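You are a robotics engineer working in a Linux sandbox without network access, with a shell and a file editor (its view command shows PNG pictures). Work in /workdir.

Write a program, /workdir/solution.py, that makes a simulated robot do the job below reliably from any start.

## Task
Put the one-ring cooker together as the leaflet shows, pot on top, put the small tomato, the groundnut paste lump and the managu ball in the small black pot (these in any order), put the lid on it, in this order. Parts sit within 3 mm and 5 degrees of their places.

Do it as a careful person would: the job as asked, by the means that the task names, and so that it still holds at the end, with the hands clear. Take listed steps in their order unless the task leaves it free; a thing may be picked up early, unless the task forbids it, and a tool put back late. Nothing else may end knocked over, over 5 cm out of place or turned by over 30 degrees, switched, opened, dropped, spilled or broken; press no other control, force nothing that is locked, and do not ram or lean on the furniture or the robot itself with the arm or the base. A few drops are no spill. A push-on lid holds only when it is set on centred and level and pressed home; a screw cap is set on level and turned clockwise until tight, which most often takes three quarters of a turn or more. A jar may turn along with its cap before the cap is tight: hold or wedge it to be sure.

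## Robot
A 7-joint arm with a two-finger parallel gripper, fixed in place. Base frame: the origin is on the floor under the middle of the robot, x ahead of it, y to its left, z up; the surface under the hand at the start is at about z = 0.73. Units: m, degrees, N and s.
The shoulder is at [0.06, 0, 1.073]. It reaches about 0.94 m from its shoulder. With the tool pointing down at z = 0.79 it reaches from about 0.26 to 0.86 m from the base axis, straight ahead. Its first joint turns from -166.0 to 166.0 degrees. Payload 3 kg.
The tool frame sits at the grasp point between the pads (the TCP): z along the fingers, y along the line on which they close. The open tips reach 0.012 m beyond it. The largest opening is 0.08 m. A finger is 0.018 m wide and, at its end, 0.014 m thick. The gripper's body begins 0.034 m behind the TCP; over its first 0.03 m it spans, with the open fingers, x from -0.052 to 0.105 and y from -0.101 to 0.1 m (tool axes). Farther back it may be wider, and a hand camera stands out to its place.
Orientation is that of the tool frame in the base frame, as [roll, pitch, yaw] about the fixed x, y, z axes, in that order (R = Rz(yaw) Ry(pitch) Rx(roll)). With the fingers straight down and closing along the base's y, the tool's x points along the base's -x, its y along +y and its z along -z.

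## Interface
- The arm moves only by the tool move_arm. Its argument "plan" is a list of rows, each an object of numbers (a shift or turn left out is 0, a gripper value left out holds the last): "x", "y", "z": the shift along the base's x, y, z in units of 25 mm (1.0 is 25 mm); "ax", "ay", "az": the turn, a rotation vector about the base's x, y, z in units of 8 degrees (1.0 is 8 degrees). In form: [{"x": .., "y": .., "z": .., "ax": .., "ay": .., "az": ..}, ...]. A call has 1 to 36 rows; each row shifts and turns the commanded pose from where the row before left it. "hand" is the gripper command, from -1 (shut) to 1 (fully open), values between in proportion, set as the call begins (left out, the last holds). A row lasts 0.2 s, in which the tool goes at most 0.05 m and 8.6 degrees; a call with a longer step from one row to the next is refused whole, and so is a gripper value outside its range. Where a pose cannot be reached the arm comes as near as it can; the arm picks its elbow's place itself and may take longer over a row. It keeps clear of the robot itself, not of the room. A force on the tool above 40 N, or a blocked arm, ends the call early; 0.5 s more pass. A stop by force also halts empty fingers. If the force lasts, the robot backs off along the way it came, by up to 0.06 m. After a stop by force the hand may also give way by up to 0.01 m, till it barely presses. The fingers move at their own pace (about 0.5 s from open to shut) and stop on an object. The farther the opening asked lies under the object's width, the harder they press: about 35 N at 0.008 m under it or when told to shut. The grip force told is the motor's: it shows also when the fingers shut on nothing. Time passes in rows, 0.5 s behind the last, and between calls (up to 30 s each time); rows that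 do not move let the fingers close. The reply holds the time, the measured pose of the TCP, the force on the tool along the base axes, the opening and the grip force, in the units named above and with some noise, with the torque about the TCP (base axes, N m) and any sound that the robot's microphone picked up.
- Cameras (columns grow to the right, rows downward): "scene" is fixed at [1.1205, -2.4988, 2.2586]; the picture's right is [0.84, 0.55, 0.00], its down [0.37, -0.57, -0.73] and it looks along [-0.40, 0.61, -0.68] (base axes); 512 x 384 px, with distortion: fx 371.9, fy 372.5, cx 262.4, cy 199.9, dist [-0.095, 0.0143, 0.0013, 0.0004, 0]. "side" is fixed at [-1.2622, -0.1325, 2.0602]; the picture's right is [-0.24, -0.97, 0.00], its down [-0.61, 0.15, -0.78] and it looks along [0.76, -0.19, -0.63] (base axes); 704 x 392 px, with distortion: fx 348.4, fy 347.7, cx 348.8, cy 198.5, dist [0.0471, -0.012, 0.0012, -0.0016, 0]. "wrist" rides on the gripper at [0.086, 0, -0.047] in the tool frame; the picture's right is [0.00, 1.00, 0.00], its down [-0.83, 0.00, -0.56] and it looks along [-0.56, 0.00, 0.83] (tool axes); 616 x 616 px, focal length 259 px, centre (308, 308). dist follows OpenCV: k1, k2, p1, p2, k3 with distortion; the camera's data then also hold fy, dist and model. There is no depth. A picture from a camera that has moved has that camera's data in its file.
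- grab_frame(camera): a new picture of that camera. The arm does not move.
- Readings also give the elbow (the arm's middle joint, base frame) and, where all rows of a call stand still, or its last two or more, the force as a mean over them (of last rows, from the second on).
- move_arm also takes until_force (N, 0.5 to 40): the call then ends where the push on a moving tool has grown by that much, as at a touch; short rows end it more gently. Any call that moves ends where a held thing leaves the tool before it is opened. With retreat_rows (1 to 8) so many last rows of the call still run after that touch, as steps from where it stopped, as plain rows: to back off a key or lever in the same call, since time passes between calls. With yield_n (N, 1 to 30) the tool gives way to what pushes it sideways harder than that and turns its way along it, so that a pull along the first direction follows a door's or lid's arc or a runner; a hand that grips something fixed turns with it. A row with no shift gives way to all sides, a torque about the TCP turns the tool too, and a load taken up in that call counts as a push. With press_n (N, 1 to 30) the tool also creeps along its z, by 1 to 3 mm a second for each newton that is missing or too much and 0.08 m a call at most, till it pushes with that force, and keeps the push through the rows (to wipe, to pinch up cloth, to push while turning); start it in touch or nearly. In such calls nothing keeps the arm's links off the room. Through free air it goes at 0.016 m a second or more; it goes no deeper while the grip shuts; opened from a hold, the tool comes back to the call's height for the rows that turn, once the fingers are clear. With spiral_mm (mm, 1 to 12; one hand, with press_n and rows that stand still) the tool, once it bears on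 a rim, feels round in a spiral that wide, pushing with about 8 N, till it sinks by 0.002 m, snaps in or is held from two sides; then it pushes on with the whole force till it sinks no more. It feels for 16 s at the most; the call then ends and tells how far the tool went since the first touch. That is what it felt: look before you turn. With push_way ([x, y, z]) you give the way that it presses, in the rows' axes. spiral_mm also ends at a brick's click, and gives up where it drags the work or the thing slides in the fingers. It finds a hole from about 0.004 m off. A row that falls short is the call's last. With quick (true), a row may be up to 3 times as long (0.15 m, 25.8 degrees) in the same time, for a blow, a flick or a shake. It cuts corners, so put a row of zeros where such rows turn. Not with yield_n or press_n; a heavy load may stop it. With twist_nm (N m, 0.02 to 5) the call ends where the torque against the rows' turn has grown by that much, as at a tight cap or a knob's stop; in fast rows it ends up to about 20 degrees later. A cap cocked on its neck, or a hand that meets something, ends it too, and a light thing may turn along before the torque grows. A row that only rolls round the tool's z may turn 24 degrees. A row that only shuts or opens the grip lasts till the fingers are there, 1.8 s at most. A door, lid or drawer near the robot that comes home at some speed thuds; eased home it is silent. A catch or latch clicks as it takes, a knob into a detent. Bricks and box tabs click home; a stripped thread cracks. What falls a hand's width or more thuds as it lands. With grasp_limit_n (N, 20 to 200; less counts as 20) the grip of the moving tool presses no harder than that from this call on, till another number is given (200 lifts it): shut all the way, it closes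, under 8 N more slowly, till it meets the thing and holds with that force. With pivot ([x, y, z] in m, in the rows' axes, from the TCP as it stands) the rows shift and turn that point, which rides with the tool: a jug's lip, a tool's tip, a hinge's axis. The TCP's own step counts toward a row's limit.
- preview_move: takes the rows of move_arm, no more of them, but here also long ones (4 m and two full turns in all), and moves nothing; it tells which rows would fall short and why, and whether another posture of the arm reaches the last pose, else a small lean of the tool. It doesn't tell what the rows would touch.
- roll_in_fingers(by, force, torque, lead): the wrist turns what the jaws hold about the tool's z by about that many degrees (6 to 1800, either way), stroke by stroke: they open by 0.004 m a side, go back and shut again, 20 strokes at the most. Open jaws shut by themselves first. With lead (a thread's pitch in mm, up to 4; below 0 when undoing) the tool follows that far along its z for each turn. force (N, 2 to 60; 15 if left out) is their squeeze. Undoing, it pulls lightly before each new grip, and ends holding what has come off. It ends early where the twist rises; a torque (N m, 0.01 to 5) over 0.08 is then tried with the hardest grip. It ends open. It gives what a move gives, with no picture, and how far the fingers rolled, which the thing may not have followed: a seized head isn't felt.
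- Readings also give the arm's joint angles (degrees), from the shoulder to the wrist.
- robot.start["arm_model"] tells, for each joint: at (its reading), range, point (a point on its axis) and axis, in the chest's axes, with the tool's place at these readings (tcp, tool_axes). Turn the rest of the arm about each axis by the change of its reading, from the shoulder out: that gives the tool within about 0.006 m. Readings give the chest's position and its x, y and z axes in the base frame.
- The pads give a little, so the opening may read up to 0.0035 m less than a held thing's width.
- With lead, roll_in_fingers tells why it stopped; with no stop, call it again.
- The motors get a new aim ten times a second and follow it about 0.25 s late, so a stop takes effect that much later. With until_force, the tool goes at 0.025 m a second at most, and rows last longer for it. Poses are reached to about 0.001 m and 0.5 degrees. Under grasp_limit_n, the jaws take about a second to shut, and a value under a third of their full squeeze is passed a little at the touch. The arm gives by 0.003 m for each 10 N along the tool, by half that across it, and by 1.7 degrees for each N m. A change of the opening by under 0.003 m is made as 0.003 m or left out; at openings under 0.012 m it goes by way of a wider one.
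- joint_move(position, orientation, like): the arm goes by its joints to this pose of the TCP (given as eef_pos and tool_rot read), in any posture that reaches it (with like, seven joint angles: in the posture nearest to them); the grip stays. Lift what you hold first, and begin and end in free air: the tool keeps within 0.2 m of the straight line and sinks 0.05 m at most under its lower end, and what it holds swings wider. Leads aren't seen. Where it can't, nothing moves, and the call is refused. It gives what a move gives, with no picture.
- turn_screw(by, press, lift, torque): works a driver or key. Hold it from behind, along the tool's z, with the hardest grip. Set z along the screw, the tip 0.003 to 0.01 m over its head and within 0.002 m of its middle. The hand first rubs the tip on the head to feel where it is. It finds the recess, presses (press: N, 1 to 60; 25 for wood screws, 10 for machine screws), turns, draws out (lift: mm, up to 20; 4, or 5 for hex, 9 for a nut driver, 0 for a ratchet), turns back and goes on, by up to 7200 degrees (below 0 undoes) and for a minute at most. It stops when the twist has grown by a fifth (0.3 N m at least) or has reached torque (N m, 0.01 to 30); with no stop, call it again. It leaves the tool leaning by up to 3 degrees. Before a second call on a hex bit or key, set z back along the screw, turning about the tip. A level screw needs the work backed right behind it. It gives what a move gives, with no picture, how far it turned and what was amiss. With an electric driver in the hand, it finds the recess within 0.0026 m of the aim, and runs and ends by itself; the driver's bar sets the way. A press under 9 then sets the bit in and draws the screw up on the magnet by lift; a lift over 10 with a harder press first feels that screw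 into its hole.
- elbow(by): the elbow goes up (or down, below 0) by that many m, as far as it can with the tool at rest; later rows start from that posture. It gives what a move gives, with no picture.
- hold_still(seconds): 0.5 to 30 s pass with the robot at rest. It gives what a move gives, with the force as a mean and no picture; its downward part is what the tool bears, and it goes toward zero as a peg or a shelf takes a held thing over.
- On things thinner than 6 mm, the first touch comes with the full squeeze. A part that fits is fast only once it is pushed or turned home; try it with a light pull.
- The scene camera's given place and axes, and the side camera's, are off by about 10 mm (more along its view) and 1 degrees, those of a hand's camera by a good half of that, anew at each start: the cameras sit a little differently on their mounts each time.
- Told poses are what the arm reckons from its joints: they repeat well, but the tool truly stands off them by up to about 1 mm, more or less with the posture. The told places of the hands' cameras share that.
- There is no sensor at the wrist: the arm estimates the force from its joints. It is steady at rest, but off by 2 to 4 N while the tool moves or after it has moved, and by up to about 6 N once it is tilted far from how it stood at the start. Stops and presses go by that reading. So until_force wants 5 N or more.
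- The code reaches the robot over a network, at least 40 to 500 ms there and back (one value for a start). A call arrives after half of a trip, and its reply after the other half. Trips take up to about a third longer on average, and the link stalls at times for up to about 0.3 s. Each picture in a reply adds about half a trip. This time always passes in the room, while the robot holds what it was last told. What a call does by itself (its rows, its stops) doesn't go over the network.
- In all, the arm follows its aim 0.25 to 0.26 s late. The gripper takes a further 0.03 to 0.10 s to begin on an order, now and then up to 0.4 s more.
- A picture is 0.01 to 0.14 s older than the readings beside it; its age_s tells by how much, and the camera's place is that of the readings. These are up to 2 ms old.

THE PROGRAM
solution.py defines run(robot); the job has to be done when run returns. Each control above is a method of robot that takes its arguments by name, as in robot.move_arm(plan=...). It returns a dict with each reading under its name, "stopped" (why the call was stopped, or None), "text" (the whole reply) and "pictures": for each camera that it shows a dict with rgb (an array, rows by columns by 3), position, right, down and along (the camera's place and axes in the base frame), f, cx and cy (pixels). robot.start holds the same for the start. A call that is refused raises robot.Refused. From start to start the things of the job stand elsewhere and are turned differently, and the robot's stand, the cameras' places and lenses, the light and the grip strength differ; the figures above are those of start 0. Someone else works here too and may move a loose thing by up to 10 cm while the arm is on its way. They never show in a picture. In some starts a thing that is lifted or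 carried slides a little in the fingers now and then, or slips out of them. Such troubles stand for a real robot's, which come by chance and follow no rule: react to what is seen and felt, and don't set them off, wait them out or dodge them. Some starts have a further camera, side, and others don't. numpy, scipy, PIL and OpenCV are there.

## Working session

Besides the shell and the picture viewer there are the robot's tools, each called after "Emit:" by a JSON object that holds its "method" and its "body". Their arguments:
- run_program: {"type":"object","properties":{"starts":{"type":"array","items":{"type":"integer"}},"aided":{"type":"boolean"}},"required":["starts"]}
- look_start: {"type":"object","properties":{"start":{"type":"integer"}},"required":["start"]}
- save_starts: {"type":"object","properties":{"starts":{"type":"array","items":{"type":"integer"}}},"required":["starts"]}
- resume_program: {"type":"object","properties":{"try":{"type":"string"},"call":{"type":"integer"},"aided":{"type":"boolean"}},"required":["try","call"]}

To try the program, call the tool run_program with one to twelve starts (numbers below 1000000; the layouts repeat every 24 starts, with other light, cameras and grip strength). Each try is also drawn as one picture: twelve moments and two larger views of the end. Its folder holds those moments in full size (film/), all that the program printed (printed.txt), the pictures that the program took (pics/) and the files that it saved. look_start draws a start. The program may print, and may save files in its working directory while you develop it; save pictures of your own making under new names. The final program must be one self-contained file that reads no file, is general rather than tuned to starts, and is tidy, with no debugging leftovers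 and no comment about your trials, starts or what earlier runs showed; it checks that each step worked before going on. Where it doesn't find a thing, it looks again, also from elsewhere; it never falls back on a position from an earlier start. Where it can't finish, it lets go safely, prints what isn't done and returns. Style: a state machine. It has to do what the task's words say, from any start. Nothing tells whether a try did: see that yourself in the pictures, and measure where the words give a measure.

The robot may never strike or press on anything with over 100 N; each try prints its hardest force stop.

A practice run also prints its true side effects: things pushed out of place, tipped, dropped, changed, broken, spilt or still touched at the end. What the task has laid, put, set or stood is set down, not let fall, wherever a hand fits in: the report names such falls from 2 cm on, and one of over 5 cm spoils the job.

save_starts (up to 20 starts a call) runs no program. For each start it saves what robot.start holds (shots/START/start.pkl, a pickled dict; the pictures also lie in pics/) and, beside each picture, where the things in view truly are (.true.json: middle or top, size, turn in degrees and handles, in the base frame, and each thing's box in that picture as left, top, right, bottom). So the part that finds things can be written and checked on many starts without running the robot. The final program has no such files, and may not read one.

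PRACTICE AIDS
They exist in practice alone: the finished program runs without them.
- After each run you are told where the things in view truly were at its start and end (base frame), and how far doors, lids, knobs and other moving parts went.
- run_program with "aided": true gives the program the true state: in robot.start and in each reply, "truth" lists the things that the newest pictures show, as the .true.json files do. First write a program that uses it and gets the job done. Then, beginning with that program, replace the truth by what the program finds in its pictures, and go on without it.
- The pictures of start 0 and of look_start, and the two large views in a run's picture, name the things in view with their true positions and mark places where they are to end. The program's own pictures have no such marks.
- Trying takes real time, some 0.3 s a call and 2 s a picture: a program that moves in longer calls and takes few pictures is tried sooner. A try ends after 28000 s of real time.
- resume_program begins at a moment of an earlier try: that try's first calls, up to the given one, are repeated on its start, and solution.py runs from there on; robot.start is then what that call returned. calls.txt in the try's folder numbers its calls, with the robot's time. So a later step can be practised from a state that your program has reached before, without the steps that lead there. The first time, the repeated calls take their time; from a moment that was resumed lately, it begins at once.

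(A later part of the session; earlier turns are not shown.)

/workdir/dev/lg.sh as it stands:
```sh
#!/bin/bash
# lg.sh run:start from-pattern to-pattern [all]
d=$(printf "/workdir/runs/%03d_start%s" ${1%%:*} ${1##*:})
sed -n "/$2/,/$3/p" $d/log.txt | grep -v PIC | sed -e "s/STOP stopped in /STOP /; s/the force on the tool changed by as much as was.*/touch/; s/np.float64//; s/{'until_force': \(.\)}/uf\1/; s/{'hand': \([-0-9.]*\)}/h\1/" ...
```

Emit:
{"method": "run_program", "body": {"starts": [98,108,110,111,112,113,114,115,116,117,118,119], "aided": true}}

```text
start 98: the program ran to its end; ended at 525 s after 257 calls; force stops 0; side effects: none; picture: runs/027_start98/film.png
truly, at the start (base frame, m): burner crown middle [0.784, 0.22, 0.74], turned 37.0 degrees; little burner cap middle [0.877, 0.307, 0.737], turned -13.0 degrees; square pan support middle [0.61, 0.265, 0.753], turned 0.0 degrees; small black pot middle [0.589, -0.257, 0.769], turned -176.0 degrees; small tomato middle [0.556, 0.122, 0.757], turned 25.0 degrees; pot top [0.589, -0.257, 0.734], turned -176.0 degrees; groundnut paste lump middle [0.571, -0.037, 0.755], turned -85.0 degrees; managu ball middle [0.563, 0.043, 0.758], turned -85.0 degrees; steel pot lid middle [0.805, -0.252, 0.75], turned -90.0 degrees; prep board middle [0.563, 0.042, 0.734], turned -85.0 degrees; one-ring cooker middle [0.748, -0.02, 0.769], turned -90.0 degrees
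truly, at the end (base frame, m): burner crown middle [0.751, -0.02, 0.802], turned 60.0 degrees; little burner cap middle [0.751, -0.02, 0.813], turned -56.0 degrees; square pan support middle [0.749, -0.02, 0.811], turned 0.0 degrees; small black pot middle [0.75, -0.02, 0.873], turned -90.0 degrees; small tomato middle [0.78, -0.026, 0.857], turned 11.0 degrees; pot top [0.75, -0.02, 0.838], turned -90.0 degrees; groundnut paste lump middle [0.729, -0.057, 0.855], turned -32.0 degrees; managu ball middle [0.734, 0.007, 0.858], turned -97.0 degrees; steel pot lid middle [0.75, -0.02, 0.926], turned -90.0 degrees; prep board middle [0.564, 0.042, 0.734], turned -85.0 degrees; one-ring cooker middle [0.748, -0.02, 0.769], turned -90.0 degrees
done 8 calls 257 {}

start 108: the program ran to its end; ended at 537 s after 273 calls; force stops 0; side effects: none; picture: runs/027_start108/film.png
truly, at the start (base frame, m): burner crown middle [0.665, -0.447, 0.74], turned -179.0 degrees; little burner cap middle [0.822, -0.42, 0.737], turned 158.0 degrees; square pan support middle [0.446, -0.191, 0.753], turned 138.0 degrees; small black pot middle [0.194, -0.592, 0.769], turned 163.0 degrees; small tomato middle [0.261, -0.271, 0.757], turned 31.0 degrees; pot top [0.194, -0.592, 0.734], turned 163.0 degrees; groundnut paste lump middle [0.292, -0.428, 0.755], turned -79.0 degrees; managu ball middle [0.277, -0.349, 0.758], turned -79.0 degrees; steel pot lid middle [0.391, -0.747, 0.75], turned -135.0 degrees; prep board middle [0.277, -0.35, 0.734], turned -79.0 degrees
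truly, at the end (base frame, m): little burner cap middle [0.516, -0.546, 0.813], turned 143.0 degrees; square pan support middle [0.516, -0.545, 0.811], turned 135.0 degrees; small black pot middle [0.517, -0.545, 0.873], turned -135.0 degrees; small tomato middle [0.543, -0.531, 0.857], turned 11.0 degrees; pot top [0.517, -0.545, 0.838], turned -135.0 degrees; groundnut paste lump middle [0.489, -0.527, 0.855], turned -149.0 degrees; managu ball middle [0.516, -0.576, 0.858], turned -49.0 degrees; steel pot lid middle [0.517, -0.545, 0.926], turned -135.0 degrees; prep board middle [0.277, -0.35, 0.734], turned -79.0 degrees; one-ring cooker middle [0.515, -0.543, 0.769], turned -135.0 degrees
done 8 calls 273 {'APPROACH:tomato': 3, 'RECOVER:tomato': 2, 'APPROACH:groundnut paste': 2, 'RECOVER:groundnut paste': 1}

start 110: the program ran to its end; ended at 151 s after 60 calls; force stops 0; side effects: none; picture: runs/027_start110/film.png
truly, at the start (base frame, m): burner crown middle [0.825, 0.064, 0.74], turned 116.0 degrees; little burner cap middle [0.909, 0.198, 0.737], turned 72.0 degrees; square pan support middle [0.634, 0.109, 0.753], turned 81.0 degrees; small black pot middle [0.494, -0.364, 0.769], turned 65.0 degrees; small tomato middle [0.4, -0.055, 0.757], turned 111.0 degrees; pot top [0.494, -0.364, 0.734], turned 65.0 degrees; groundnut paste lump middle [0.56, -0.053, 0.755], turned 1.0 degrees; managu ball middle [0.479, -0.054, 0.758], turned 1.0 degrees; steel pot lid middle [0.796, -0.401, 0.75], turned -88.0 degrees; upper burr middle [0.565, 0.315, 0.74], turned -90.0 degrees; lower burr middle [0.565, 0.405, 0.737], turned -90.0 degrees; crank grip middle [0.655, 0.29, 0.758], turned -90.0 degrees; spacer collar middle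 [0.655, 0.355, 0.745], turned -90.0 degrees; feed worm middle [0.655, 0.418, 0.747], turned -90.0 degrees; spindle cap middle [0.73, 0.282, 0.74], turned -90.0 degrees; mill thumb nut middle [0.73, 0.347, 0.739], turned -90.0 degrees
truly, at the end (base frame, m): burner crown middle [0.75, -0.119, 0.802], turned 120.0 degrees; little burner cap middle [0.96, 0.178, 0.737], turned 72.0 degrees; square pan support middle [0.634, 0.109, 0.753], turned 81.0 degrees; small black pot middle [0.494, -0.364, 0.769], turned 65.0 degrees; small tomato middle [0.4, -0.055, 0.757], turned 111.0 degrees; pot top [0.494, -0.364, 0.734], turned 65.0 degrees; groundnut paste lump middle [0.56, -0.053, 0.755], turned 1.0 degrees; managu ball middle [0.479, -0.054, 0.758], turned 1.0 degrees; steel pot lid middle [0.796, -0.401, 0.75], turned -88.0 degrees; prep board middle [0.48, -0.054, 0.734], turned 1.0 degrees; crank grip middle [0.655, 0.29, 0.758], turned -90.0 degrees; upper burr middle [0.565, 0.315, 0.74], turned -90.0 degrees
done 1 calls 60 {'APPROACH:burner cap': 10, 'SEARCH:burner cap': 9}

start 111: the program ran to its end; ended at 655 s after 303 calls; force stops 0; side effects: none; picture: runs/027_start111/film.png
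truly, at the start (base frame, m): burner crown middle [0.795, 0.15, 0.74], turned 148.0 degrees; little burner cap middle [0.771, 0.286, 0.737], turned -57.0 degrees; square pan support middle [0.479, 0.243, 0.753], turned 42.0 degrees; small black pot middle [0.447, -0.234, 0.769], turned -175.0 degrees; small tomato middle [0.416, -0.066, 0.757], turned 161.0 degrees; groundnut paste lump middle [0.518, 0.057, 0.755], turned 51.0 degrees; managu ball middle [0.466, -0.006, 0.758], turned 51.0 degrees; steel pot lid middle [0.745, -0.261, 0.75], turned -94.0 degrees; upper burr middle [0.565, 0.415, 0.74], turned -90.0 degrees; crank grip middle [0.655, 0.39, 0.758], turned -90.0 degrees; spacer collar middle [0.655, 0.455, 0.745], turned -90.0 degrees; lower burr middle [0.565, 0.505, 0.737], turned -90.0 degrees; spindle cap middle [0.73, 0.382, 0.74], turned -90.0 degrees; prep board middle [0.467, -0.005, 0.734], turned 51.0 degrees; feed worm middle [0.655, 0.518, 0.747], turned -90.0 degrees; mill thumb nut middle [0.73, 0.447, 0.739], turned -90.0 degrees
truly, at the end (base frame, m): little burner cap middle [0.75, -0.02, 0.813], turned -58.0 degrees; square pan support middle [0.75, -0.021, 0.811], turned 0.0 degrees; small black pot middle [0.75, -0.02, 0.873], turned -90.0 degrees; small tomato middle [0.727, 0.0, 0.856], turned 122.0 degrees; pot top [0.75, -0.02, 0.838], turned -90.0 degrees; groundnut paste lump middle [0.75, -0.049, 0.855], turned 113.0 degrees; managu ball middle [0.781, -0.009, 0.858], turned 59.0 degrees; steel pot lid middle [0.75, -0.019, 0.926], turned -95.0 degrees; prep board middle [0.467, -0.005, 0.734], turned 51.0 degrees; one-ring cooker middle [0.748, -0.02, 0.769], turned -90.0 degrees
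done 8 calls 303 {'APPROACH:groundnut paste': 2, 'RECOVER:groundnut paste': 1, 'APPROACH:lid': 2, 'CARRY:lid': 4, 'RECOVER:lid': 2, 'VERIFY:lid': 2}

start 112: the program ran to its end; ended at 710 s after 330 calls; force stops 0; side effects: none; picture: runs/027_start112/film.png
truly, at the start (base frame, m): burner crown middle [0.847, 0.049, 0.74], turned -25.0 degrees; little burner cap middle [0.912, 0.191, 0.737], turned 77.0 degrees; square pan support middle [0.587, 0.081, 0.753], turned 70.0 degrees; small black pot middle [0.56, -0.441, 0.769], turned -60.0 degrees; small tomato middle [0.602, -0.097, 0.757], turned -10.0 degrees; pot top [0.56, -0.441, 0.734], turned -60.0 degrees; groundnut paste lump middle [0.521, -0.234, 0.755], turned -120.0 degrees; managu ball middle [0.562, -0.165, 0.758], turned -120.0 degrees; steel pot lid middle [0.796, -0.382, 0.75], turned -89.0 degrees
truly, at the end (base frame, m): burner crown middle [0.799, -0.17, 0.802], turned -30.0 degrees; little burner cap middle [0.8, -0.17, 0.813], turned 77.0 degrees; square pan support middle [0.8, -0.169, 0.811], turned 90.0 degrees; small black pot middle [0.8, -0.17, 0.873], turned 90.0 degrees; small tomato middle [0.78, -0.196, 0.857], turned 34.0 degrees; pot top [0.8, -0.17, 0.838], turned 90.0 degrees; groundnut paste lump middle [0.833, -0.182, 0.855], turned -115.0 degrees; managu ball middle [0.794, -0.14, 0.858], turned -56.0 degrees; steel pot lid middle [0.8, -0.17, 0.926], turned -86.0 degrees; prep board middle [0.562, -0.166, 0.734], turned -120.0 degrees
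done 8 calls 330 {'APPROACH:burner cap': 2, 'NUDGE:burner cap': 1, 'APPROACH:groundnut paste': 3, 'RECOVER:groundnut paste': 1, 'CARRY:groundnut paste': 2, 'SEARCH:groundnut paste': 1, 'APPROACH:lid': 2}

start 113: the program ran to its end; ended at 574 s after 267 calls; force stops 0; side effects: none; picture: runs/027_start113/film.png
truly, at the start (base frame, m): burner crown middle [0.792, 0.428, 0.74], turned 14.0 degrees; little burner cap middle [0.772, 0.312, 0.737], turned -23.0 degrees; square pan support middle [0.587, 0.348, 0.753], turned 94.0 degrees; small black pot middle [0.455, -0.204, 0.769], turned 101.0 degrees; small tomato middle [0.539, 0.171, 0.757], turned 24.0 degrees; groundnut paste lump middle [0.551, 0.012, 0.755], turned -86.0 degrees; managu ball middle [0.545, 0.092, 0.758], turned -86.0 degrees; steel pot lid middle [0.77, -0.206, 0.75], turned 66.0 degrees; prep board middle [0.546, 0.091, 0.734], turned -86.0 degrees; upper burr middle [0.565, 0.515, 0.74], turned -90.0 degrees
truly, at the end (base frame, m): burner crown middle [0.749, 0.08, 0.802], turned -45.0 degrees; square pan support middle [0.75, 0.08, 0.811], turned 90.0 degrees; small black pot middle [0.75, 0.081, 0.873], turned 90.0 degrees; small tomato middle [0.725, 0.06, 0.857], turned 61.0 degrees; pot top [0.75, 0.081, 0.838], turned 90.0 degrees; managu ball middle [0.737, 0.115, 0.858], turned -95.0 degrees; steel pot lid middle [0.75, 0.081, 0.926], turned 66.0 degrees; prep board middle [0.546, 0.091, 0.734], turned -86.0 degrees; one-ring cooker middle [0.748, 0.08, 0.769], turned -90.0 degrees
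done 8 calls 267 {'APPROACH:managu ball': 2, 'RECOVER:managu ball': 1}

start 114: the program ran to its end; ended at 753 s after 375 calls; force stops 0; side effects: none; picture: runs/027_start114/film.png
truly, at the start (base frame, m): burner crown middle [0.567, 0.548, 0.74], turned 37.0 degrees; little burner cap middle [0.524, 0.731, 0.737], turned -97.0 degrees; square pan support middle [0.367, 0.482, 0.753], turned 80.0 degrees; small black pot middle [0.697, 0.093, 0.769], turned -138.0 degrees; small tomato middle [0.521, 0.351, 0.757], turned -18.0 degrees; groundnut paste lump middle [0.422, 0.225, 0.755], turned -128.0 degrees; managu ball middle [0.472, 0.289, 0.758], turned -128.0 degrees; steel pot lid middle [0.867, 0.316, 0.75], turned -37.0 degrees; upper burr middle [0.247, 0.622, 0.74], turned -45.0 degrees; crank grip middle [0.329, 0.668, 0.758], turned -45.0 degrees; lower burr middle [0.184, 0.686, 0.737], turned -45.0 degrees; spacer collar middle [0.283, 0.714, 0.745], turned -45.0 degrees; feed worm middle [0.238, 0.759, 0.747], turned -45.0 degrees; spindle cap middle [0.387, 0.716, 0.74], turned -45.0 degrees; prep board middle [0.471, 0.288, 0.734], turned -128.0 degrees; mill thumb nut middle [0.342, 0.762, 0.739], turned -45.0 degrees
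truly, at the end (base frame, m): square pan support middle [0.686, 0.445, 0.811], turned 45.0 degrees; small black pot middle [0.686, 0.445, 0.873], turned -45.0 degrees; small tomato middle [0.661, 0.468, 0.856], turned -85.0 degrees; pot top [0.686, 0.445, 0.838], turned -45.0 degrees; groundnut paste lump middle [0.707, 0.458, 0.861], turned -158.0 degrees; managu ball middle [0.685, 0.414, 0.858], turned -65.0 degrees; steel pot lid middle [0.686, 0.445, 0.926], turned -54.0 degrees; prep board middle [0.472, 0.288, 0.734], turned -128.0 degrees
done 8 calls 375 {'APPROACH:managu ball': 2, 'RECOVER:managu ball': 1, 'APPROACH:groundnut paste': 3, 'RECOVER:groundnut paste': 1, 'CARRY:groundnut paste': 2, 'SEARCH:groundnut paste': 1, 'APPROACH:lid': 3, 'NUDGE:lid': 1}

start 115: the program ran to its end; ended at 670 s after 265 calls; force stops 0; side effects: none; picture: runs/027_start115/film.png
truly, at the start (base frame, m): burner crown middle [0.499, 0.651, 0.74], turned 138.0 degrees; little burner cap middle [0.402, 0.739, 0.737], turned -176.0 degrees; square pan support middle [0.295, 0.546, 0.753], turned -52.0 degrees; small black pot middle [0.657, 0.203, 0.769], turned -148.0 degrees; small tomato middle [0.445, 0.242, 0.757], turned -130.0 degrees; groundnut paste lump middle [0.365, 0.38, 0.755], turned 120.0 degrees; managu ball middle [0.405, 0.31, 0.758], turned 120.0 degrees; steel pot lid middle [0.817, 0.376, 0.75], turned -51.0 degrees
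truly, at the end (base frame, m): burner crown middle [0.615, 0.516, 0.802], turned -165.0 degrees; little burner cap middle [0.616, 0.516, 0.813], turned -179.0 degrees; square pan support middle [0.616, 0.516, 0.811], turned -45.0 degrees; small black pot middle [0.614, 0.516, 0.873], turned -45.0 degrees; small tomato middle [0.586, 0.508, 0.856], turned -107.0 degrees; pot top [0.614, 0.516, 0.838], turned -45.0 degrees; groundnut paste lump middle [0.616, 0.551, 0.855], turned -147.0 degrees; steel pot lid middle [0.614, 0.516, 0.926], turned -68.0 degrees; prep board middle [0.405, 0.311, 0.734], turned 120.0 degrees
done 8 calls 265 {'APPROACH:burner cap': 2, 'CARRY:burner cap': 2, 'RECOVER:burner cap': 1, 'SEARCH:burner cap': 1, 'APPROACH:pan support': 2, 'CARRY:pan support': 2, 'RECOVER:pan support': 1, 'SEARCH:pan support': 1}

start 116: the program ran to its end; ended at 662 s after 318 calls; force stops 0; side effects: none; picture: runs/027_start116/film.png
truly, at the start (base frame, m): burner crown middle [0.687, 0.291, 0.74], turned 147.0 degrees; little burner cap middle [0.793, 0.352, 0.737], turned 59.0 degrees; square pan support middle [0.463, 0.347, 0.753], turned 118.0 degrees; small black pot middle [0.553, -0.189, 0.769], turned -53.0 degrees; small tomato middle [0.542, 0.158, 0.757], turned 30.0 degrees; pot top [0.553, -0.189, 0.734], turned -53.0 degrees; groundnut paste lump middle [0.57, 0.001, 0.755], turned -80.0 degrees; managu ball middle [0.556, 0.081, 0.758], turned -80.0 degrees; steel pot lid middle [0.796, -0.149, 0.75], turned -94.0 degrees; prep board middle [0.556, 0.08, 0.734], turned -80.0 degrees
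truly, at the end (base frame, m): burner crown middle [0.749, 0.081, 0.802], turned 149.0 degrees; little burner cap middle [0.75, 0.08, 0.82], turned -27.0 degrees; square pan support middle [0.749, 0.08, 0.811], turned 90.0 degrees; small black pot middle [0.749, 0.08, 0.873], turned -90.0 degrees; small tomato middle [0.723, 0.096, 0.856], turned -3.0 degrees; pot top [0.749, 0.08, 0.838], turned -90.0 degrees; groundnut paste lump middle [0.737, 0.041, 0.855], turned -36.0 degrees; managu ball middle [0.775, 0.071, 0.858], turned -46.0 degrees; steel pot lid middle [0.75, 0.08, 0.926], turned -93.0 degrees; prep board middle [0.556, 0.08, 0.734], turned -80.0 degrees; one-ring cooker middle [0.748, 0.08, 0.769], turned -90.0 degrees
done 8 calls 318 {'APPROACH:burner cap': 2, 'CARRY:burner cap': 2, 'RECOVER:burner cap': 1, 'SEARCH:burner cap': 1, 'APPROACH:managu ball': 2, 'CARRY:managu ball': 2, 'SEARCH:managu ball': 1, 'APPROACH:groundnut paste': 2, 'RECOVER:groundnut paste': 1}

start 117: the program ran to its end; ended at 760 s after 363 calls; force stops 0; side effects: none; picture: runs/027_start117/film.png
truly, at the start (base frame, m): burner crown middle [0.747, 0.103, 0.74], turned -81.0 degrees; little burner cap middle [0.882, 0.238, 0.737], turned -147.0 degrees; square pan support middle [0.593, 0.102, 0.753], turned -172.0 degrees; small black pot middle [0.54, -0.41, 0.769], turned 27.0 degrees; small tomato middle [0.559, -0.106, 0.757], turned -49.0 degrees; groundnut paste lump middle [0.409, -0.162, 0.755], turned -159.0 degrees; managu ball middle [0.485, -0.134, 0.758], turned -159.0 degrees; steel pot lid middle [0.785, -0.39, 0.75], turned -88.0 degrees; upper burr middle [0.565, 0.315, 0.74], turned -90.0 degrees; crank grip middle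 [0.655, 0.29, 0.758], turned -90.0 degrees; lower burr middle [0.565, 0.405, 0.737], turned -90.0 degrees; spacer collar middle [0.655, 0.355, 0.745], turned -90.0 degrees; feed worm middle [0.655, 0.418, 0.747], turned -90.0 degrees
truly, at the end (base frame, m): burner crown middle [0.75, -0.119, 0.802], turned -166.0 degrees; little burner cap middle [0.751, -0.12, 0.813], turned -142.0 degrees; square pan support middle [0.749, -0.12, 0.811], turned -180.0 degrees; small black pot middle [0.75, -0.12, 0.873], turned 90.0 degrees; small tomato middle [0.745, -0.152, 0.857], turned -4.0 degrees; pot top [0.75, -0.12, 0.838], turned 90.0 degrees; groundnut paste lump middle [0.782, -0.113, 0.855], turned -151.0 degrees; managu ball middle [0.732, -0.096, 0.858], turned 152.0 degrees; steel pot lid middle [0.751, -0.12, 0.926], turned -87.0 degrees; prep board middle [0.484, -0.135, 0.734], turned -159.0 degrees; one-ring cooker middle [0.748, -0.12, 0.769], turned -90.0 degrees
done 8 calls 363 {'APPROACH:burner cap': 10, 'NUDGE:burner cap': 4, 'APPROACH:tomato': 3, 'RECOVER:tomato': 1}

start 118: the program ran to its end; ended at 640 s after 320 calls; force stops 0; side effects: none; picture: runs/027_start118/film.png
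truly, at the start (base frame, m): burner crown middle [0.802, 0.169, 0.74], turned 13.0 degrees; little burner cap middle [0.876, 0.263, 0.737], turned -110.0 degrees; square pan support middle [0.539, 0.237, 0.753], turned -143.0 degrees; small black pot middle [0.51, -0.288, 0.769], turned 151.0 degrees; small tomato middle [0.523, 0.063, 0.757], turned 20.0 degrees; pot top [0.51, -0.288, 0.734], turned 151.0 degrees; groundnut paste lump middle [0.523, -0.097, 0.755], turned -90.0 degrees; managu ball middle [0.523, -0.016, 0.758], turned -90.0 degrees; steel pot lid middle [0.776, -0.258, 0.75], turned -103.0 degrees; prep board middle [0.523, -0.017, 0.734], turned -90.0 degrees
truly, at the end (base frame, m): burner crown middle [0.751, -0.02, 0.802], turned -44.0 degrees; little burner cap middle [0.751, -0.02, 0.813], turned -125.0 degrees; square pan support middle [0.75, -0.019, 0.811], turned -180.0 degrees; small black pot middle [0.751, -0.02, 0.873], turned 90.0 degrees; small tomato middle [0.781, -0.026, 0.856], turned -26.0 degrees; pot top [0.751, -0.02, 0.838], turned 90.0 degrees; groundnut paste lump middle [0.727, -0.04, 0.855], turned -80.0 degrees; managu ball middle [0.746, 0.014, 0.858], turned -42.0 degrees; steel pot lid middle [0.751, -0.02, 0.926], turned -103.0 degrees; prep board middle [0.523, -0.018, 0.734], turned -90.0 degrees; one-ring cooker middle [0.748, -0.02, 0.769], turned -90.0 degrees
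done 8 calls 320 {'APPROACH:pan support': 2, 'CARRY:pan support': 2, 'RECOVER:pan support': 1, 'SEARCH:pan support': 1, 'APPROACH:pot': 2, 'CARRY:pot': 2, 'VERIFY:pot': 2, 'APPROACH:tomato': 3, 'RECOVER:tomato': 1, 'APPROACH:groundnut paste': 2, 'RECOVER:groundnut paste': 1}

start 119: the program ran to its end; ended at 546 s after 264 calls; force stops 0; side effects: none; picture: runs/027_start119/film.png
truly, at the start (base frame, m): burner crown middle [0.49, 0.382, 0.74], turned 150.0 degrees; little burner cap middle [0.515, 0.73, 0.737], turned 157.0 degrees; square pan support middle [0.353, 0.611, 0.753], turned -39.0 degrees; small black pot middle [0.613, 0.118, 0.769], turned 101.0 degrees; small tomato middle [0.266, 0.431, 0.757], turned 71.0 degrees; pot top [0.613, 0.118, 0.734], turned 101.0 degrees; groundnut paste lump middle [0.39, 0.33, 0.755], turned -39.0 degrees; managu ball middle [0.328, 0.381, 0.758], turned -39.0 degrees; steel pot lid middle [0.788, 0.313, 0.75], turned -61.0 degrees
truly, at the end (base frame, m): burner crown middle [0.615, 0.516, 0.802], turned 149.0 degrees; little burner cap middle [0.615, 0.516, 0.813], turned 157.0 degrees; square pan support middle [0.615, 0.516, 0.811], turned -45.0 degrees; small black pot middle [0.616, 0.517, 0.873], turned 135.0 degrees; small tomato middle [0.579, 0.523, 0.856], turned 11.0 degrees; pot top [0.616, 0.517, 0.838], turned 135.0 degrees; groundnut paste lump middle [0.631, 0.543, 0.855], turned 26.0 degrees; managu ball middle [0.625, 0.488, 0.858], turned -31.0 degrees; steel pot lid middle [0.616, 0.517, 0.926], turned -61.0 degrees; prep board middle [0.329, 0.38, 0.734], turned -39.0 degrees
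done 8 calls 264 {'APPROACH:tomato': 4, 'RECOVER:tomato': 2}
```

```bash
cd /workdir/dev; ./lg.sh 27:116 "choose burner cap" "choose pan" | cut -c1-175; echo; ./lg.sh 27:110 "choose burner cap" "finish" | head -30; ./lg.sh 27:117 "choose burner cap" "choose pan" | cut -c1-175
```

```text
== choose burner cap -> APPROACH cpu0.0
   plan ([25.678, 0.81, 0.749, 40.0, -15.0, -0.0], 0.0, None) cpu1.4
  #41 95.4s n12 h0.8 [0.7906, 0.3517, 0.8487] s14 p-14.9 r-0.0 w0.0714 g0.0 F[0.6, 1.4, 0.1]    
   track burner cap True [0.7914, 0.3509, 0.73] y0.0 t0.0 0.87/77 c0.98 err[-1.6, -1.1, 0.5] dy1.0 tt0
  #43 98.0s n7 h0.8 [0.7903, 0.3512, 0.7884] s15 p-14.9 r-0.0 w0.0714 g0.0 F[0.7, -0.4, -0.7]    
   track burner cap True [0.7913, 0.3508, 0.73] y0.0 t0.0 0.97/64 c0.98 err[-1.7, -1.2, 0.5] dy1.0 tt0
== approach burner cap -> GRASP cpu1.9
  #45 101.7s n13 uf8 [0.7916, 0.3509, 0.7485] s14 p-14.9 r-0.0 w0.0714 g0.0 F[2.0, 0.6, 0.4]    
  #46 103.0s n3  [0.7915, 0.3509, 0.7485] s14 p-14.9 r-0.0 w0.0714 g0.1 F[1.9, 0.5, 0.1]    
  #47 104.5s n3 h-1.0 [0.7911, 0.3506, 0.7484] s14 p-14.9 r-0.0 w0.0544 g28.8 F[1.5, 0.4, -0.6]    
== grasp burner cap -> CARRY cpu0.0
  #48 106.6s n7  [0.7912, 0.3506, 0.7684] s14 p-14.9 r-0.0 w0.0544 g29.2 F[1.2, 0.9, -1.6]    
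  #49 109.4s n20  [0.7869, 0.2475, 0.8607] s21 p-15.2 r0.1 w0.0 g23.1 F[0.7, 0.6, -0.5] STOP row 10: the held thing left the tool; the commanded pose is STOP heard: 
== carry burner cap -> RECOVER cpu0.1
  #50 111.2s n6  [0.7867, 0.2478, 0.9009] s21 p-15.1 r0.2 w0.0 g22.8 F[1.2, 1.8, -0.1]    
   held False [0.7871, 0.2479, 0.8819] y-0.3 t0.3 slid [0. 0. 0.] 0.13/39 c0.10 
== recover burner cap -> LOSS cpu0.2
  #52 113.4s n3 h1.0 [0.7867, 0.2478, 0.9007] s21 p-15.1 r0.2 w0.0799 g0.0 F[1.2, 1.7, 0.1]    
== loss burner cap -> SEARCH cpu0.0
  #53 115.8s n8  [0.7052, 0.1933, 0.9867] s17 p-0.1 r0.0 w0.0799 g0.1 F[1.9, 0.7, 0.8]    
  #55 120.0s n15  [0.7129, 0.3138, 0.9852] s-67 p0.2 r-0.1 w0.0799 g0.1 F[-0.4, -1.0, -0.1]    
  #57 127.6s n32  [0.8222, 0.2324, 1.0045] s137 p14.8 r0.1 w0.0799 g0.1 F[0.4, -0.7, 0.2]    
  #58 128.6s n0 {'by': 0.2} [0.8222, 0.2324, 1.0045] s137 p14.8 r0.1 w0.0799 g0.0 F[0.3, -0.7, 0.1]   el13 
   locate burner cap True [0.778, 0.3223, 0.725] y0.0 t1.0 0.99/146 c0.98 
== search burner cap -> APPROACH cpu1.2
   plan ([24.176, 0.787, 0.743, 40.029, -7.074, 0.36], 0.0, None) cpu1.4
  #60 136.2s n23 h0.8 [0.7786, 0.3215, 0.8584] s16 p-6.6 r0.2 w0.0722 g0.0 F[1.4, 0.9, 1.2]    
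  #61 137.5s n3  [0.7783, 0.3229, 0.8434] s16 p-7.0 r0.5 w0.0722 g0.1 F[0.6, 0.4, 0.6]    
   track burner cap True [0.7784, 0.3221, 0.725] y0.0 t1.0 1.00/78 c0.96 
  #63 140.0s n7 h0.8 [0.779, 0.3226, 0.7827] s16 p-7.2 r-0.0 w0.0722 g0.1 F[2.1, 0.8, 1.2]    
   track burner cap True [0.7786, 0.3215, 0.7251] y0.0 t1.0 0.94/68 c0.94 
== approach burner cap -> GRASP cpu1.9
  #65 143.7s n13 uf8 [0.7788, 0.3218, 0.7432] s16 p-7.0 r0.3 w0.0722 g0.0 F[-0.1, 1.2, 3.0]    
  #66 145.2s n3 h-1.0 [0.7784, 0.322, 0.7433] s16 p-6.9 r0.5 w0.0544 g28.8 F[-1.4, 2.0, 3.0]    
== grasp burner cap -> CARRY cpu0.0
  #67 147.3s n7  [0.7787, 0.3225, 0.7626] s16 p-6.9 r0.8 w0.0544 g29.0 F[-0.3, 1.8, -0.5]    
  #68 151.9s n19  [0.7487, 0.0796, 0.8738] s33 p-8.0 r-0.4 w0.0544 g29.1 F[2.5, 1.1, 0.0]    
== carry burner cap -> LINE_UP cpu0.1
   held True [0.7484, 0.0798, 0.8552] y0.0 t0.5 slid [0.1 0.1 0.4] 0.75/44 c0.84 err[-1.5, -1.3, -5.3] dy-3.0 tt179
   measure burner crown [0.7488, 0.0795, 0.792] y-0.0 t0.0 0.93/115 c0.81 err[-1.2, -0.5, 0.5] dy-0.0 tt0
== line_up burner cap -> SET_DOWN cpu0.2
  #70 155.1s n10 {'until_force': 12} [0.749, 0.0794, 0.8366] s34 p-8.1 r0.3 w0.0544 g29.1 F[1.4, 0.6, 0.3]    
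  #71 158.6s n23 uf5 [0.7492, 0.0791, 0.8263] s34 p-8.1 r0.2 w0.0544 g28.9 F[0.8, 1.0, 1.6] STOP row 14: touch
  #72 160.1s n3 h0.738 [0.7492, 0.0791, 0.8263] s34 p-8.1 r0.2 w0.0696 g0.1 F[0.8, 1.2, 0.7]    
  #73 162.6s n9  [0.7486, 0.0797, 0.8557] s33 p-8.1 r0.2 w0.0696 g0.0 F[1.4, 1.1, -0.1]    
  #74 164.3s n5  [0.7488, 0.08, 0.9161] s33 p-8.1 r0.2 w0.0696 g0.0 F[0.5, 0.7, -2.1]    
== set_down burner cap -> VERIFY cpu0.0
  #75 166.3s n6  [0.7468, 0.0775, 0.8992] s30 p0.1 r0.1 w0.0696 g0.0 F[1.7, 0.7, 0.3]    
  #77 170.5s n15  [0.7471, 0.0816, 0.8981] s-45 p0.0 r-0.1 w0.0696 g0.1 F[0.5, 0.3, 0.2]    
   measure burner crown [0.7488, 0.0795, 0.792] y-0.0 t0.0 0.00/0 c0.01 err[-0.2, -1.5, 0.5] dy1.0 tt0
   track burner cap True [0.7488, 0.0799, 0.8076] y0.0 t0.2 0.96/146 c0.96 err[-1.2, -0.1, -4.9] dy-3.0 tt180
   seated burner cap True [-0.   0.5  1.6] [0.7488, 0.0799, 0.8076] y0.0 t0.2
== verify burner cap -> CHOOSE cpu0.7
== choose pan support -> APPROACH cpu0.0

== choose burner cap -> APPROACH cpu0.0
   plan ([13.159, 0.865, 0.76, 180.0, 35.0, -0.0], 2.69, array([-0.05196152, -0.03      ,  0.        ])) cpu0.5
  #46 125.6s n26 h-1.0 [0.9017, 0.1976, 0.9317] s167 p35.0 r-0.2 w0.0 g27.0 F[-1.8, -3.9, -2.6]    
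  #47 127.5s n5  [0.9015, 0.1978, 0.8598] s166 p34.8 r0.3 w0.0 g27.1 F[-0.4, -3.4, -2.5]    
   locate cooker False
   track burner cap True [0.9093, 0.1969, 0.73] y-0.0 t0.0 0.95/63 c0.97 err[0.3, -1.1, 0.5] dy3.0 tt0
  #49 130.9s n7 h-1.0 [0.9021, 0.1978, 0.7997] s167 p35.2 r-0.3 w0.0 g26.9 F[-1.0, -2.8, -2.3]    
   locate burner cap True [0.9607, 0.1776, 0.73] y0.0 t0.0 0.77/87 c0.99 err[0.7, -0.4, 0.5] dy3.0 tt0
   track burner cap True [0.9607, 0.1776, 0.73] y0.0 t0.0 0.77/87 c0.99 err[0.7, -0.4, 0.5] dy3.0 tt0
== approach burner cap -> APPROACH cpu1.2
   plan None cpu0.3
== approach burner cap -> SEARCH cpu0.3
   locate burner cap True [0.9607, 0.1777, 0.73] y0.0 t0.0 0.77/87 c0.98 err[0.7, -0.3, 0.5] dy3.0 tt0
== search burner cap -> APPROACH cpu0.3
   plan None cpu0.3
== approach burner cap -> SEARCH cpu0.3
   locate burner cap True [0.9607, 0.1777, 0.73] y0.0 t0.0 0.77/87 c0.98 err[0.7, -0.3, 0.5] dy3.0 tt0
== search burner cap -> APPROACH cpu0.3
   plan None cpu0.3
== approach burner cap -> SEARCH cpu0.3
   locate burner cap True [0.9606, 0.1775, 0.73] y0.0 t0.0 0.77/87 c0.98 err[0.6, -0.5, 0.5] dy3.0 tt0
== search burner cap -> APPROACH cpu0.3
   plan None cpu0.3
== approach burner cap -> SEARCH cpu0.3
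   locate burner cap True [0.9607, 0.1776, 0.73] y0.0 t0.0 0.77/87 c0.99 err[0.7, -0.4, 0.5] dy3.0 tt0
== search burner cap -> APPROACH cpu0.3
   plan None cpu0.3
== approach burner cap -> SEARCH cpu0.3
   locate burner cap True [0.9607, 0.1775, 0.73] y0.0 t0.0 0.78/87 c0.98 err[0.7, -0.5, 0.5] dy3.0 tt0
== search burner cap -> APPROACH cpu0.3
== choose burner cap -> APPROACH cpu0.0
   plan ([16.151, 0.85, 0.762, 75.0, -15.0, 14.0], 1.79, array([-0.03      , -0.05196152,  0.        ])) cpu0.6
  #44 104.3s n21 h-1.0 [0.8776, 0.2355, 0.9106] s59 p-15.3 r14.2 w0.0 g26.7 F[0.6, 0.5, -0.7]    
  #45 105.9s n5  [0.8778, 0.2365, 0.8623] s59 p-14.6 r13.9 w0.0 g27.1 F[0.7, 1.5, 0.0]    
   track burner cap True [0.8805, 0.2383, 0.73] y0.0 t0.0 0.93/85 c0.99 err[-1.5, 0.3, 0.5] dy-3.0 tt0
  #47 108.3s n7 h-1.0 [0.878, 0.2353, 0.801] s59 p-15.0 r13.8 w0.0 g27.3 F[-0.2, -0.1, 0.7]    
   track burner cap True [0.8807, 0.2377, 0.73] y0.0 t0.0 0.93/68 c0.98 err[-1.3, -0.3, 0.5] dy-3.0 tt0
== approach burner cap -> NUDGE cpu1.2
  #49 111.0s n8 {'until_force': 12} [0.8787, 0.2361, 0.7739] s59 p-15.1 r13.8 w0.0 g26.9 F[-0.2, 1.2, -0.4]    
  #50 112.2s n3  [0.8783, 0.2349, 0.7743] s59 p-15.1 r14.3 w0.0 g27.0 F[-0.2, 1.2, 0.2]    
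  #51 116.2s n23 uf5 [0.8786, 0.235, 0.7617] s59 p-15.1 r14.3 w0.0 g27.1 F[-0.2, 1.3, 0.3] STOP row 17: touch
  #52 121.6s n24 {'until_force': 20} [0.8484, 0.1828, 0.76] s62 p-15.1 r14.3 w0.0 g27.1 F[-0.7, 0.7, -0.6]    
  #53 123.7s n7  [0.8481, 0.183, 0.8097] s62 p-15.1 r14.3 w0.0 g26.9 F[-1.2, 2.1, -0.7]    
== nudge burner cap -> APPROACH cpu0.0
   plan ([13.228, 0.811, 0.749, 0.0, -15.0, 0.0], 0.0, None) cpu1.3
  #54 129.3s n16 h0.8 [0.8505, 0.1854, 0.8497] s-13 p-14.7 r0.0 w0.0721 g0.1 F[-0.4, 0.7, -0.3]    
   locate burner cap True [0.8746, 0.2238, 0.73] y0.0 t0.0 0.94/78 c0.98 err[-1.4, -0.2, 0.5] dy-7.0 tt0
   track burner cap True [0.8746, 0.2238, 0.73] y0.0 t0.0 0.94/78 c0.98 err[-1.4, -0.2, 0.5] dy-7.0 tt0
== approach burner cap -> APPROACH cpu1.6
   plan ([15.281, 0.841, 0.762, 75.0, -15.0, 14.0], 0.54, array([-0.05196152, -0.03      ,  0.        ])) cpu0.9
  #56 134.9s n18 h-1.0 [0.872, 0.2203, 0.8936] s60 p-14.9 r13.9 w0.0 g29.3 F[-0.7, 1.6, -0.5]    
  #57 136.2s n3  [0.8721, 0.2217, 0.8608] s60 p-15.1 r14.1 w0.0 g29.4 F[-1.3, 1.9, -0.5]    
   track burner cap True [0.8747, 0.2237, 0.73] y0.0 t0.0 0.94/85 c0.99 err[-1.3, -0.3, 0.5] dy-7.0 tt0
  #59 138.4s n6 h-1.0 [0.8717, 0.2211, 0.8014] s60 p-15.1 r14.1 w0.0 g29.1 F[-0.1, 0.2, -0.5]    
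   track burner cap True [0.8751, 0.2237, 0.73] y0.0 t0.0 0.96/69 c0.99 err[-0.9, -0.3, 0.5] dy-7.0 tt0
== approach burner cap -> NUDGE cpu1.4
  #61 141.0s n8 {'until_force': 12} [0.8724, 0.221, 0.7741] s59 p-15.0 r14.1 w0.0 g29.5 F[-1.1, 2.0, 0.1]    
  #62 144.9s n23 uf5 [0.8725, 0.221, 0.7615] s59 p-15.0 r14.0 w0.0 g29.2 F[-1.5, 0.5, 1.4] STOP row 16: touch
  #63 150.3s n24 {'until_force': 20} [0.8197, 0.191, 0.7603] s61 p-15.0 r14.1 w0.0 g29.6 F[0.3, 2.2, -0.5]    
  #64 152.4s n7  [0.8201, 0.1909, 0.8099] s61 p-15.0 r14.1 w0.0 g29.3 F[-0.3, 0.5, -0.2]    
== nudge burner cap -> APPROACH cpu0.0
   plan ([14.214, 0.786, 0.748, 70.0, -8.0, -0.0], 0.0, None) cpu1.6
  #65 156.5s n7 h0.8 [0.8229, 0.1927, 0.848] s56 p-8.1 r-0.3 w0.0721 g0.1 F[1.0, -0.4, -0.9]    
   locate burner cap True [0.8708, 0.2213, 0.73] y-0.0 t0.0 0.95/74 c0.97 err[-1.2, 0.3, 0.5] dy6.0 tt0
   track burner cap True [0.8708, 0.2213, 0.73] y-0.0 t0.0 0.95/74 c0.97 err[-1.2, 0.3, 0.5] dy6.0 tt0
== approach burner cap -> APPROACH cpu1.9
   plan ([15.208, 0.837, 0.75, 210.0, 43.0, -0.0], 3.44, None) cpu0.1
  #67 164.1s n32 h0.8 [0.8691, 0.2185, 0.9196] s195 p43.2 r-0.2 w0.0721 g0.1 F[-1.6, -0.1, -0.6]   el32 
  #68 165.4s n0 {'by': 0.2} [0.8691, 0.219, 0.9197] s195 p43.2 r-0.2 w0.0721 g0.0 F[-0.6, 0.9, -1.2]   el22 
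  #69 167.0s n5  [0.8683, 0.2186, 0.8496] s195 p43.2 r-0.2 w0.0721 g0.1 F[1.1, 1.1, 0.8]   el28 
   track burner cap True [0.8709, 0.2216, 0.73] y-0.0 t0.0 0.92/92 c0.99 err[-1.1, 0.6, 0.5] dy6.0 tt0
  #71 169.3s n6 h0.8 [0.8694, 0.2197, 0.7901] s195 p43.0 r-0.2 w0.0721 g0.1 F[0.4, 0.4, -0.8]   el32 
   track burner cap True [0.8712, 0.2218, 0.73] y-0.0 t0.0 0.77/93 c0.99 err[-0.8, 0.8, 0.5] dy6.0 tt0
== approach burner cap -> APPROACH cpu0.6
   plan ([15.212, 0.837, 0.762, 75.0, -15.0, 14.0], 0.32, array([-6.00000000e-02,  7.34788079e-18,  0.00000000e+00])) cpu1.2
  #73 178.5s n34 h-1.0 [0.8698, 0.2194, 0.9152] s60 p-15.3 r13.9 w0.0 g29.5 F[-0.2, 1.2, -1.4]    
  #74 180.1s n5  [0.8684, 0.2193, 0.8617] s60 p-15.1 r14.3 w0.0 g29.6 F[0.3, 0.8, 0.1]    
   track burner cap True [0.8708, 0.2215, 0.73] y-0.0 t0.0 0.96/85 c0.98 err[-1.2, 0.5, 0.5] dy6.0 tt0
  #76 182.6s n7 h-1.0 [0.8683, 0.2185, 0.8013] s60 p-15.0 r14.0 w0.0 g29.2 F[0.5, 0.7, 1.0]    
   track burner cap True [0.8711, 0.2211, 0.73] y-0.0 t0.0 0.96/69 c0.99 err[-0.9, 0.1, 0.5] dy6.0 tt0
== approach burner cap -> NUDGE cpu1.7
  #78 185.2s n8 {'until_force': 12} [0.8685, 0.2187, 0.7744] s60 p-15.0 r14.0 w0.0 g29.2 F[-0.9, 0.9, -0.4]    
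  #79 186.5s n3  [0.8688, 0.2177, 0.7731] s60 p-14.9 r13.6 w0.0 g29.1 F[-0.4, 1.2, -0.6]    
  #80 187.7s n3  [0.8684, 0.219, 0.7743] s60 p-15.0 r14.2 w0.0 g29.4 F[-0.2, 0.4, -2.3]    
  #81 189.1s n3  [0.8688, 0.2179, 0.7731] s60 p-15.0 r14.1 w0.0 g29.2 F[0.1, 1.5, -1.2]    
  #82 190.3s n3  [0.8682, 0.2188, 0.7739] s60 p-14.9 r13.8 w0.0 g30.0 F[0.0, 2.0, -1.8]    
  #83 194.1s n23 uf5 [0.8685, 0.2185, 0.7614] s60 p-14.8 r13.7 w0.0 g29.0 F[-0.8, 0.8, 0.5] STOP row 16: touch
  #84 199.5s n24 {'until_force': 20} [0.8075, 0.2187, 0.76] s58 p-14.9 r13.8 w0.0 g29.5 F[-0.4, 2.5, -0.1]    
  #85 201.7s n7  [0.8074, 0.2189, 0.8101] s58 p-14.9 r13.8 w0.0 g29.4 F[0.0, 0.3, -0.4]    
== nudge burner cap -> APPROACH cpu0.0
   plan ([16.394, 0.782, 0.748, 80.0, -8.0, -0.0], 0.0, None) cpu1.4
  #86 205.7s n7 h0.8 [0.811, 0.2192, 0.8481] s64 p-8.0 r0.2 w0.0721 g0.0 F[-0.2, 1.1, -1.5]    
   locate burner cap True [0.8628, 0.2214, 0.73] y-0.0 t0.0 0.96/80 c0.99 err[-1.2, 0.4, 0.5] dy-6.0 tt0
   track burner cap True [0.8628, 0.2214, 0.73] y-0.0 t0.0 0.96/80 c0.99 err[-1.2, 0.4, 0.5] dy-6.0 tt0
== approach burner cap -> APPROACH cpu1.8
   plan ([15.342, 0.83, 0.76, 60.0, -15.0, 7.0], 0.48, array([-0.05196152, -0.03      ,  0.        ])) cpu1.3
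  #88 210.2s n8 h-1.0 [0.8609, 0.2196, 0.8599] s45 p-14.8 r6.6 w0.0 g26.6 F[0.0, 0.5, -0.2]    
   track burner cap True [0.8628, 0.2215, 0.73] y-0.0 t0.0 0.95/83 c0.98 err[-1.2, 0.5, 0.5] dy-6.0 tt0
  #90 212.4s n6 h-1.0 [0.8613, 0.2188, 0.8002] s45 p-14.9 r7.0 w0.0 g27.1 F[0.6, 0.0, -0.3]    
   track burner cap True [0.8631, 0.2214, 0.73] y-0.0 t0.0 0.97/68 c0.99 err[-0.9, 0.4, 0.5] dy-6.0 tt0
== approach burner cap -> NUDGE cpu1.8
  #92 215.1s n8 {'until_force': 12} [0.861, 0.219, 0.7726] s45 p-14.9 r7.0 w0.0 g27.5 F[0.0, -0.6, -0.9]    
  #93 218.9s n23 uf5 [0.8611, 0.2192, 0.7603] s45 p-14.9 r7.0 w0.0 g27.7 F[0.1, 1.1, 1.2] STOP row 15: touch
  #94 224.3s n24 {'until_force': 20} [0.8085, 0.1895, 0.7589] s46 p-14.9 r7.0 w0.0 g26.9 F[0.5, 0.7, -1.3]    
  #95 226.3s n7  [0.8087, 0.1892, 0.8083] s46 p-14.9 r7.0 w0.0 g27.5 F[-0.4, 0.7, -0.9]    
== nudge burner cap -> APPROACH cpu0.0
   plan ([14.329, 0.775, 0.747, 130.0, 0.0, -0.0], 0.11, None) cpu1.7
  #96 232.3s n16 h0.8 [0.8116, 0.1917, 0.8467] s115 p0.1 r0.3 w0.0717 g0.0 F[1.4, 0.5, -1.8]    
   locate burner cap True [0.8558, 0.217, 0.73] y-0.0 t0.0 0.83/84 c0.99 err[-1.2, -0.0, 0.5] dy7.0 tt0
   track burner cap True [0.8558, 0.217, 0.73] y-0.0 t0.0 0.83/84 c0.99 err[-1.2, -0.0, 0.5] dy7.0 tt0
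== approach burner cap -> APPROACH cpu2.0
   plan ([15.186, 0.824, 0.749, 60.0, -15.0, -0.0], 1.13, None) cpu0.3
  #98 237.0s n16 h0.8 [0.8552, 0.215, 0.8496] s45 p-14.9 r-0.5 w0.0717 g0.1 F[0.8, 0.7, -0.3]    
   track burner cap True [0.8557, 0.2168, 0.73] y-0.0 t0.0 0.93/80 c0.99 err[-1.3, -0.2, 0.5] dy7.0 tt0
  #100 239.4s n7 h0.8 [0.8559, 0.2156, 0.789] s45 p-15.0 r-0.0 w0.0717 g0.1 F[0.4, 0.9, -0.4]    
   track burner cap True [0.8558, 0.2168, 0.73] y-0.0 t0.0 0.98/64 c0.97 err[-1.2, -0.2, 0.5] dy7.0 tt0
== approach burner cap -> GRASP cpu0.8
  #102 243.1s n13 uf8 [0.8559, 0.2145, 0.7479] s45 p-15.0 r-0.0 w0.0717 g0.0 F[0.2, -0.3, 1.2]    
  #103 244.3s n3  [0.8561, 0.2156, 0.749] s45 p-15.0 r0.0 w0.0717 g0.0 F[-0.2, -0.5, 0.6]    
  #104 245.7s n3 h-1.0 [0.8561, 0.2155, 0.7489] s45 p-15.0 r0.0 w0.0542 g38.0 F[0.1, -0.4, 0.5]    
== grasp burner cap -> CARRY cpu0.0
  #105 247.8s n7  [0.8569, 0.2155, 0.7688] s45 p-15.0 r0.0 w0.0542 g38.6 F[-0.3, 0.3, -1.2]    
  #106 253.6s n25  [0.7488, -0.1213, 0.8765] s70 p-15.0 r0.0 w0.0542 g38.0 F[0.1, 0.3, -1.3]    
  #107 254.8s n3  [0.7488, -0.1212, 0.8755] s70 p-15.0 r0.0 w0.0542 g37.9 F[0.4, 0.3, -0.9]    
== carry burner cap -> LINE_UP cpu0.2
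   held True [0.7483, -0.1202, 0.8565] y-0.3 t0.3 slid [ 0.6 -0.  -0.2] 0.76/51 c0.64 err[-1.7, -0.3, -0.0] dy6.7 tt0
   measure burner crown [0.7492, -0.1197, 0.792] y-89.9 t0.0 0.90/112 c0.77 err[-0.8, 0.3, 0.5] dy0.1 tt0
== line_up burner cap -> SET_DOWN cpu0.3
  #109 257.9s n10 {'until_force': 12} [0.7507, -0.1204, 0.837] s70 p-14.6 r0.2 w0.0542 g38.1 F[0.8, 0.2, -0.5]    
  #110 259.2s n3  [0.7494, -0.12, 0.8368] s70 p-14.6 r0.2 w0.0542 g38.3 F[0.9, 0.9, -0.4]    
  #111 260.4s n3  [0.7501, -0.1213, 0.8369] s70 p-15.0 r-0.5 w0.0542 g38.4 F[0.2, 0.4, -1.6]    
  #112 263.7s n23 uf5 [0.7503, -0.1211, 0.8268] s70 p-14.9 r-0.5 w0.0542 g37.7 F[0.1, 1.7, -0.3] STOP row 13: touch
  #113 265.1s n3 h0.738 [0.7504, -0.1211, 0.8267] s70 p-14.9 r-0.5 w0.0693 g0.0 F[0.2, 1.6, 0.3]    
  #114 267.5s n9  [0.7497, -0.1209, 0.8571] s70 p-14.9 r-0.5 w0.0693 g0.1 F[-0.4, 1.0, -0.8]    
  #115 269.2s n5  [0.7497, -0.1208, 0.917] s69 p-14.9 r-0.5 w0.0693 g0.0 F[-1.0, 1.2, -1.7]    
== set_down burner cap -> VERIFY cpu0.0
  #116 271.4s n7  [0.7498, -0.1233, 0.8995] s75 p0.2 r0.3 w0.0693 g0.1 F[0.0, 0.0, -0.2]    
  #118 275.5s n15  [0.7522, -0.1222, 0.8984] s150 p0.2 r-0.1 w0.0693 g0.1 F[-0.7, 1.2, -0.2]    
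   measure burner crown [0.7492, -0.1197, 0.792] y-89.9 t0.0 0.00/0 c0.06 err[-0.8, -0.7, 0.5] dy1.1 tt0
   track burner cap True [0.7498, -0.1198, 0.806] y-0.4 t0.0 1.00/91 c0.92 err[-1.2, 0.2, 0.5] dy6.6 tt0
   seated burner cap True [ 0.7 -0.1 -0. ] [0.7498, -0.1198, 0.806] y-0.4 t0.0
== verify burner cap -> CHOOSE cpu0.8
== choose pan support -> APPROACH cpu0.0
```

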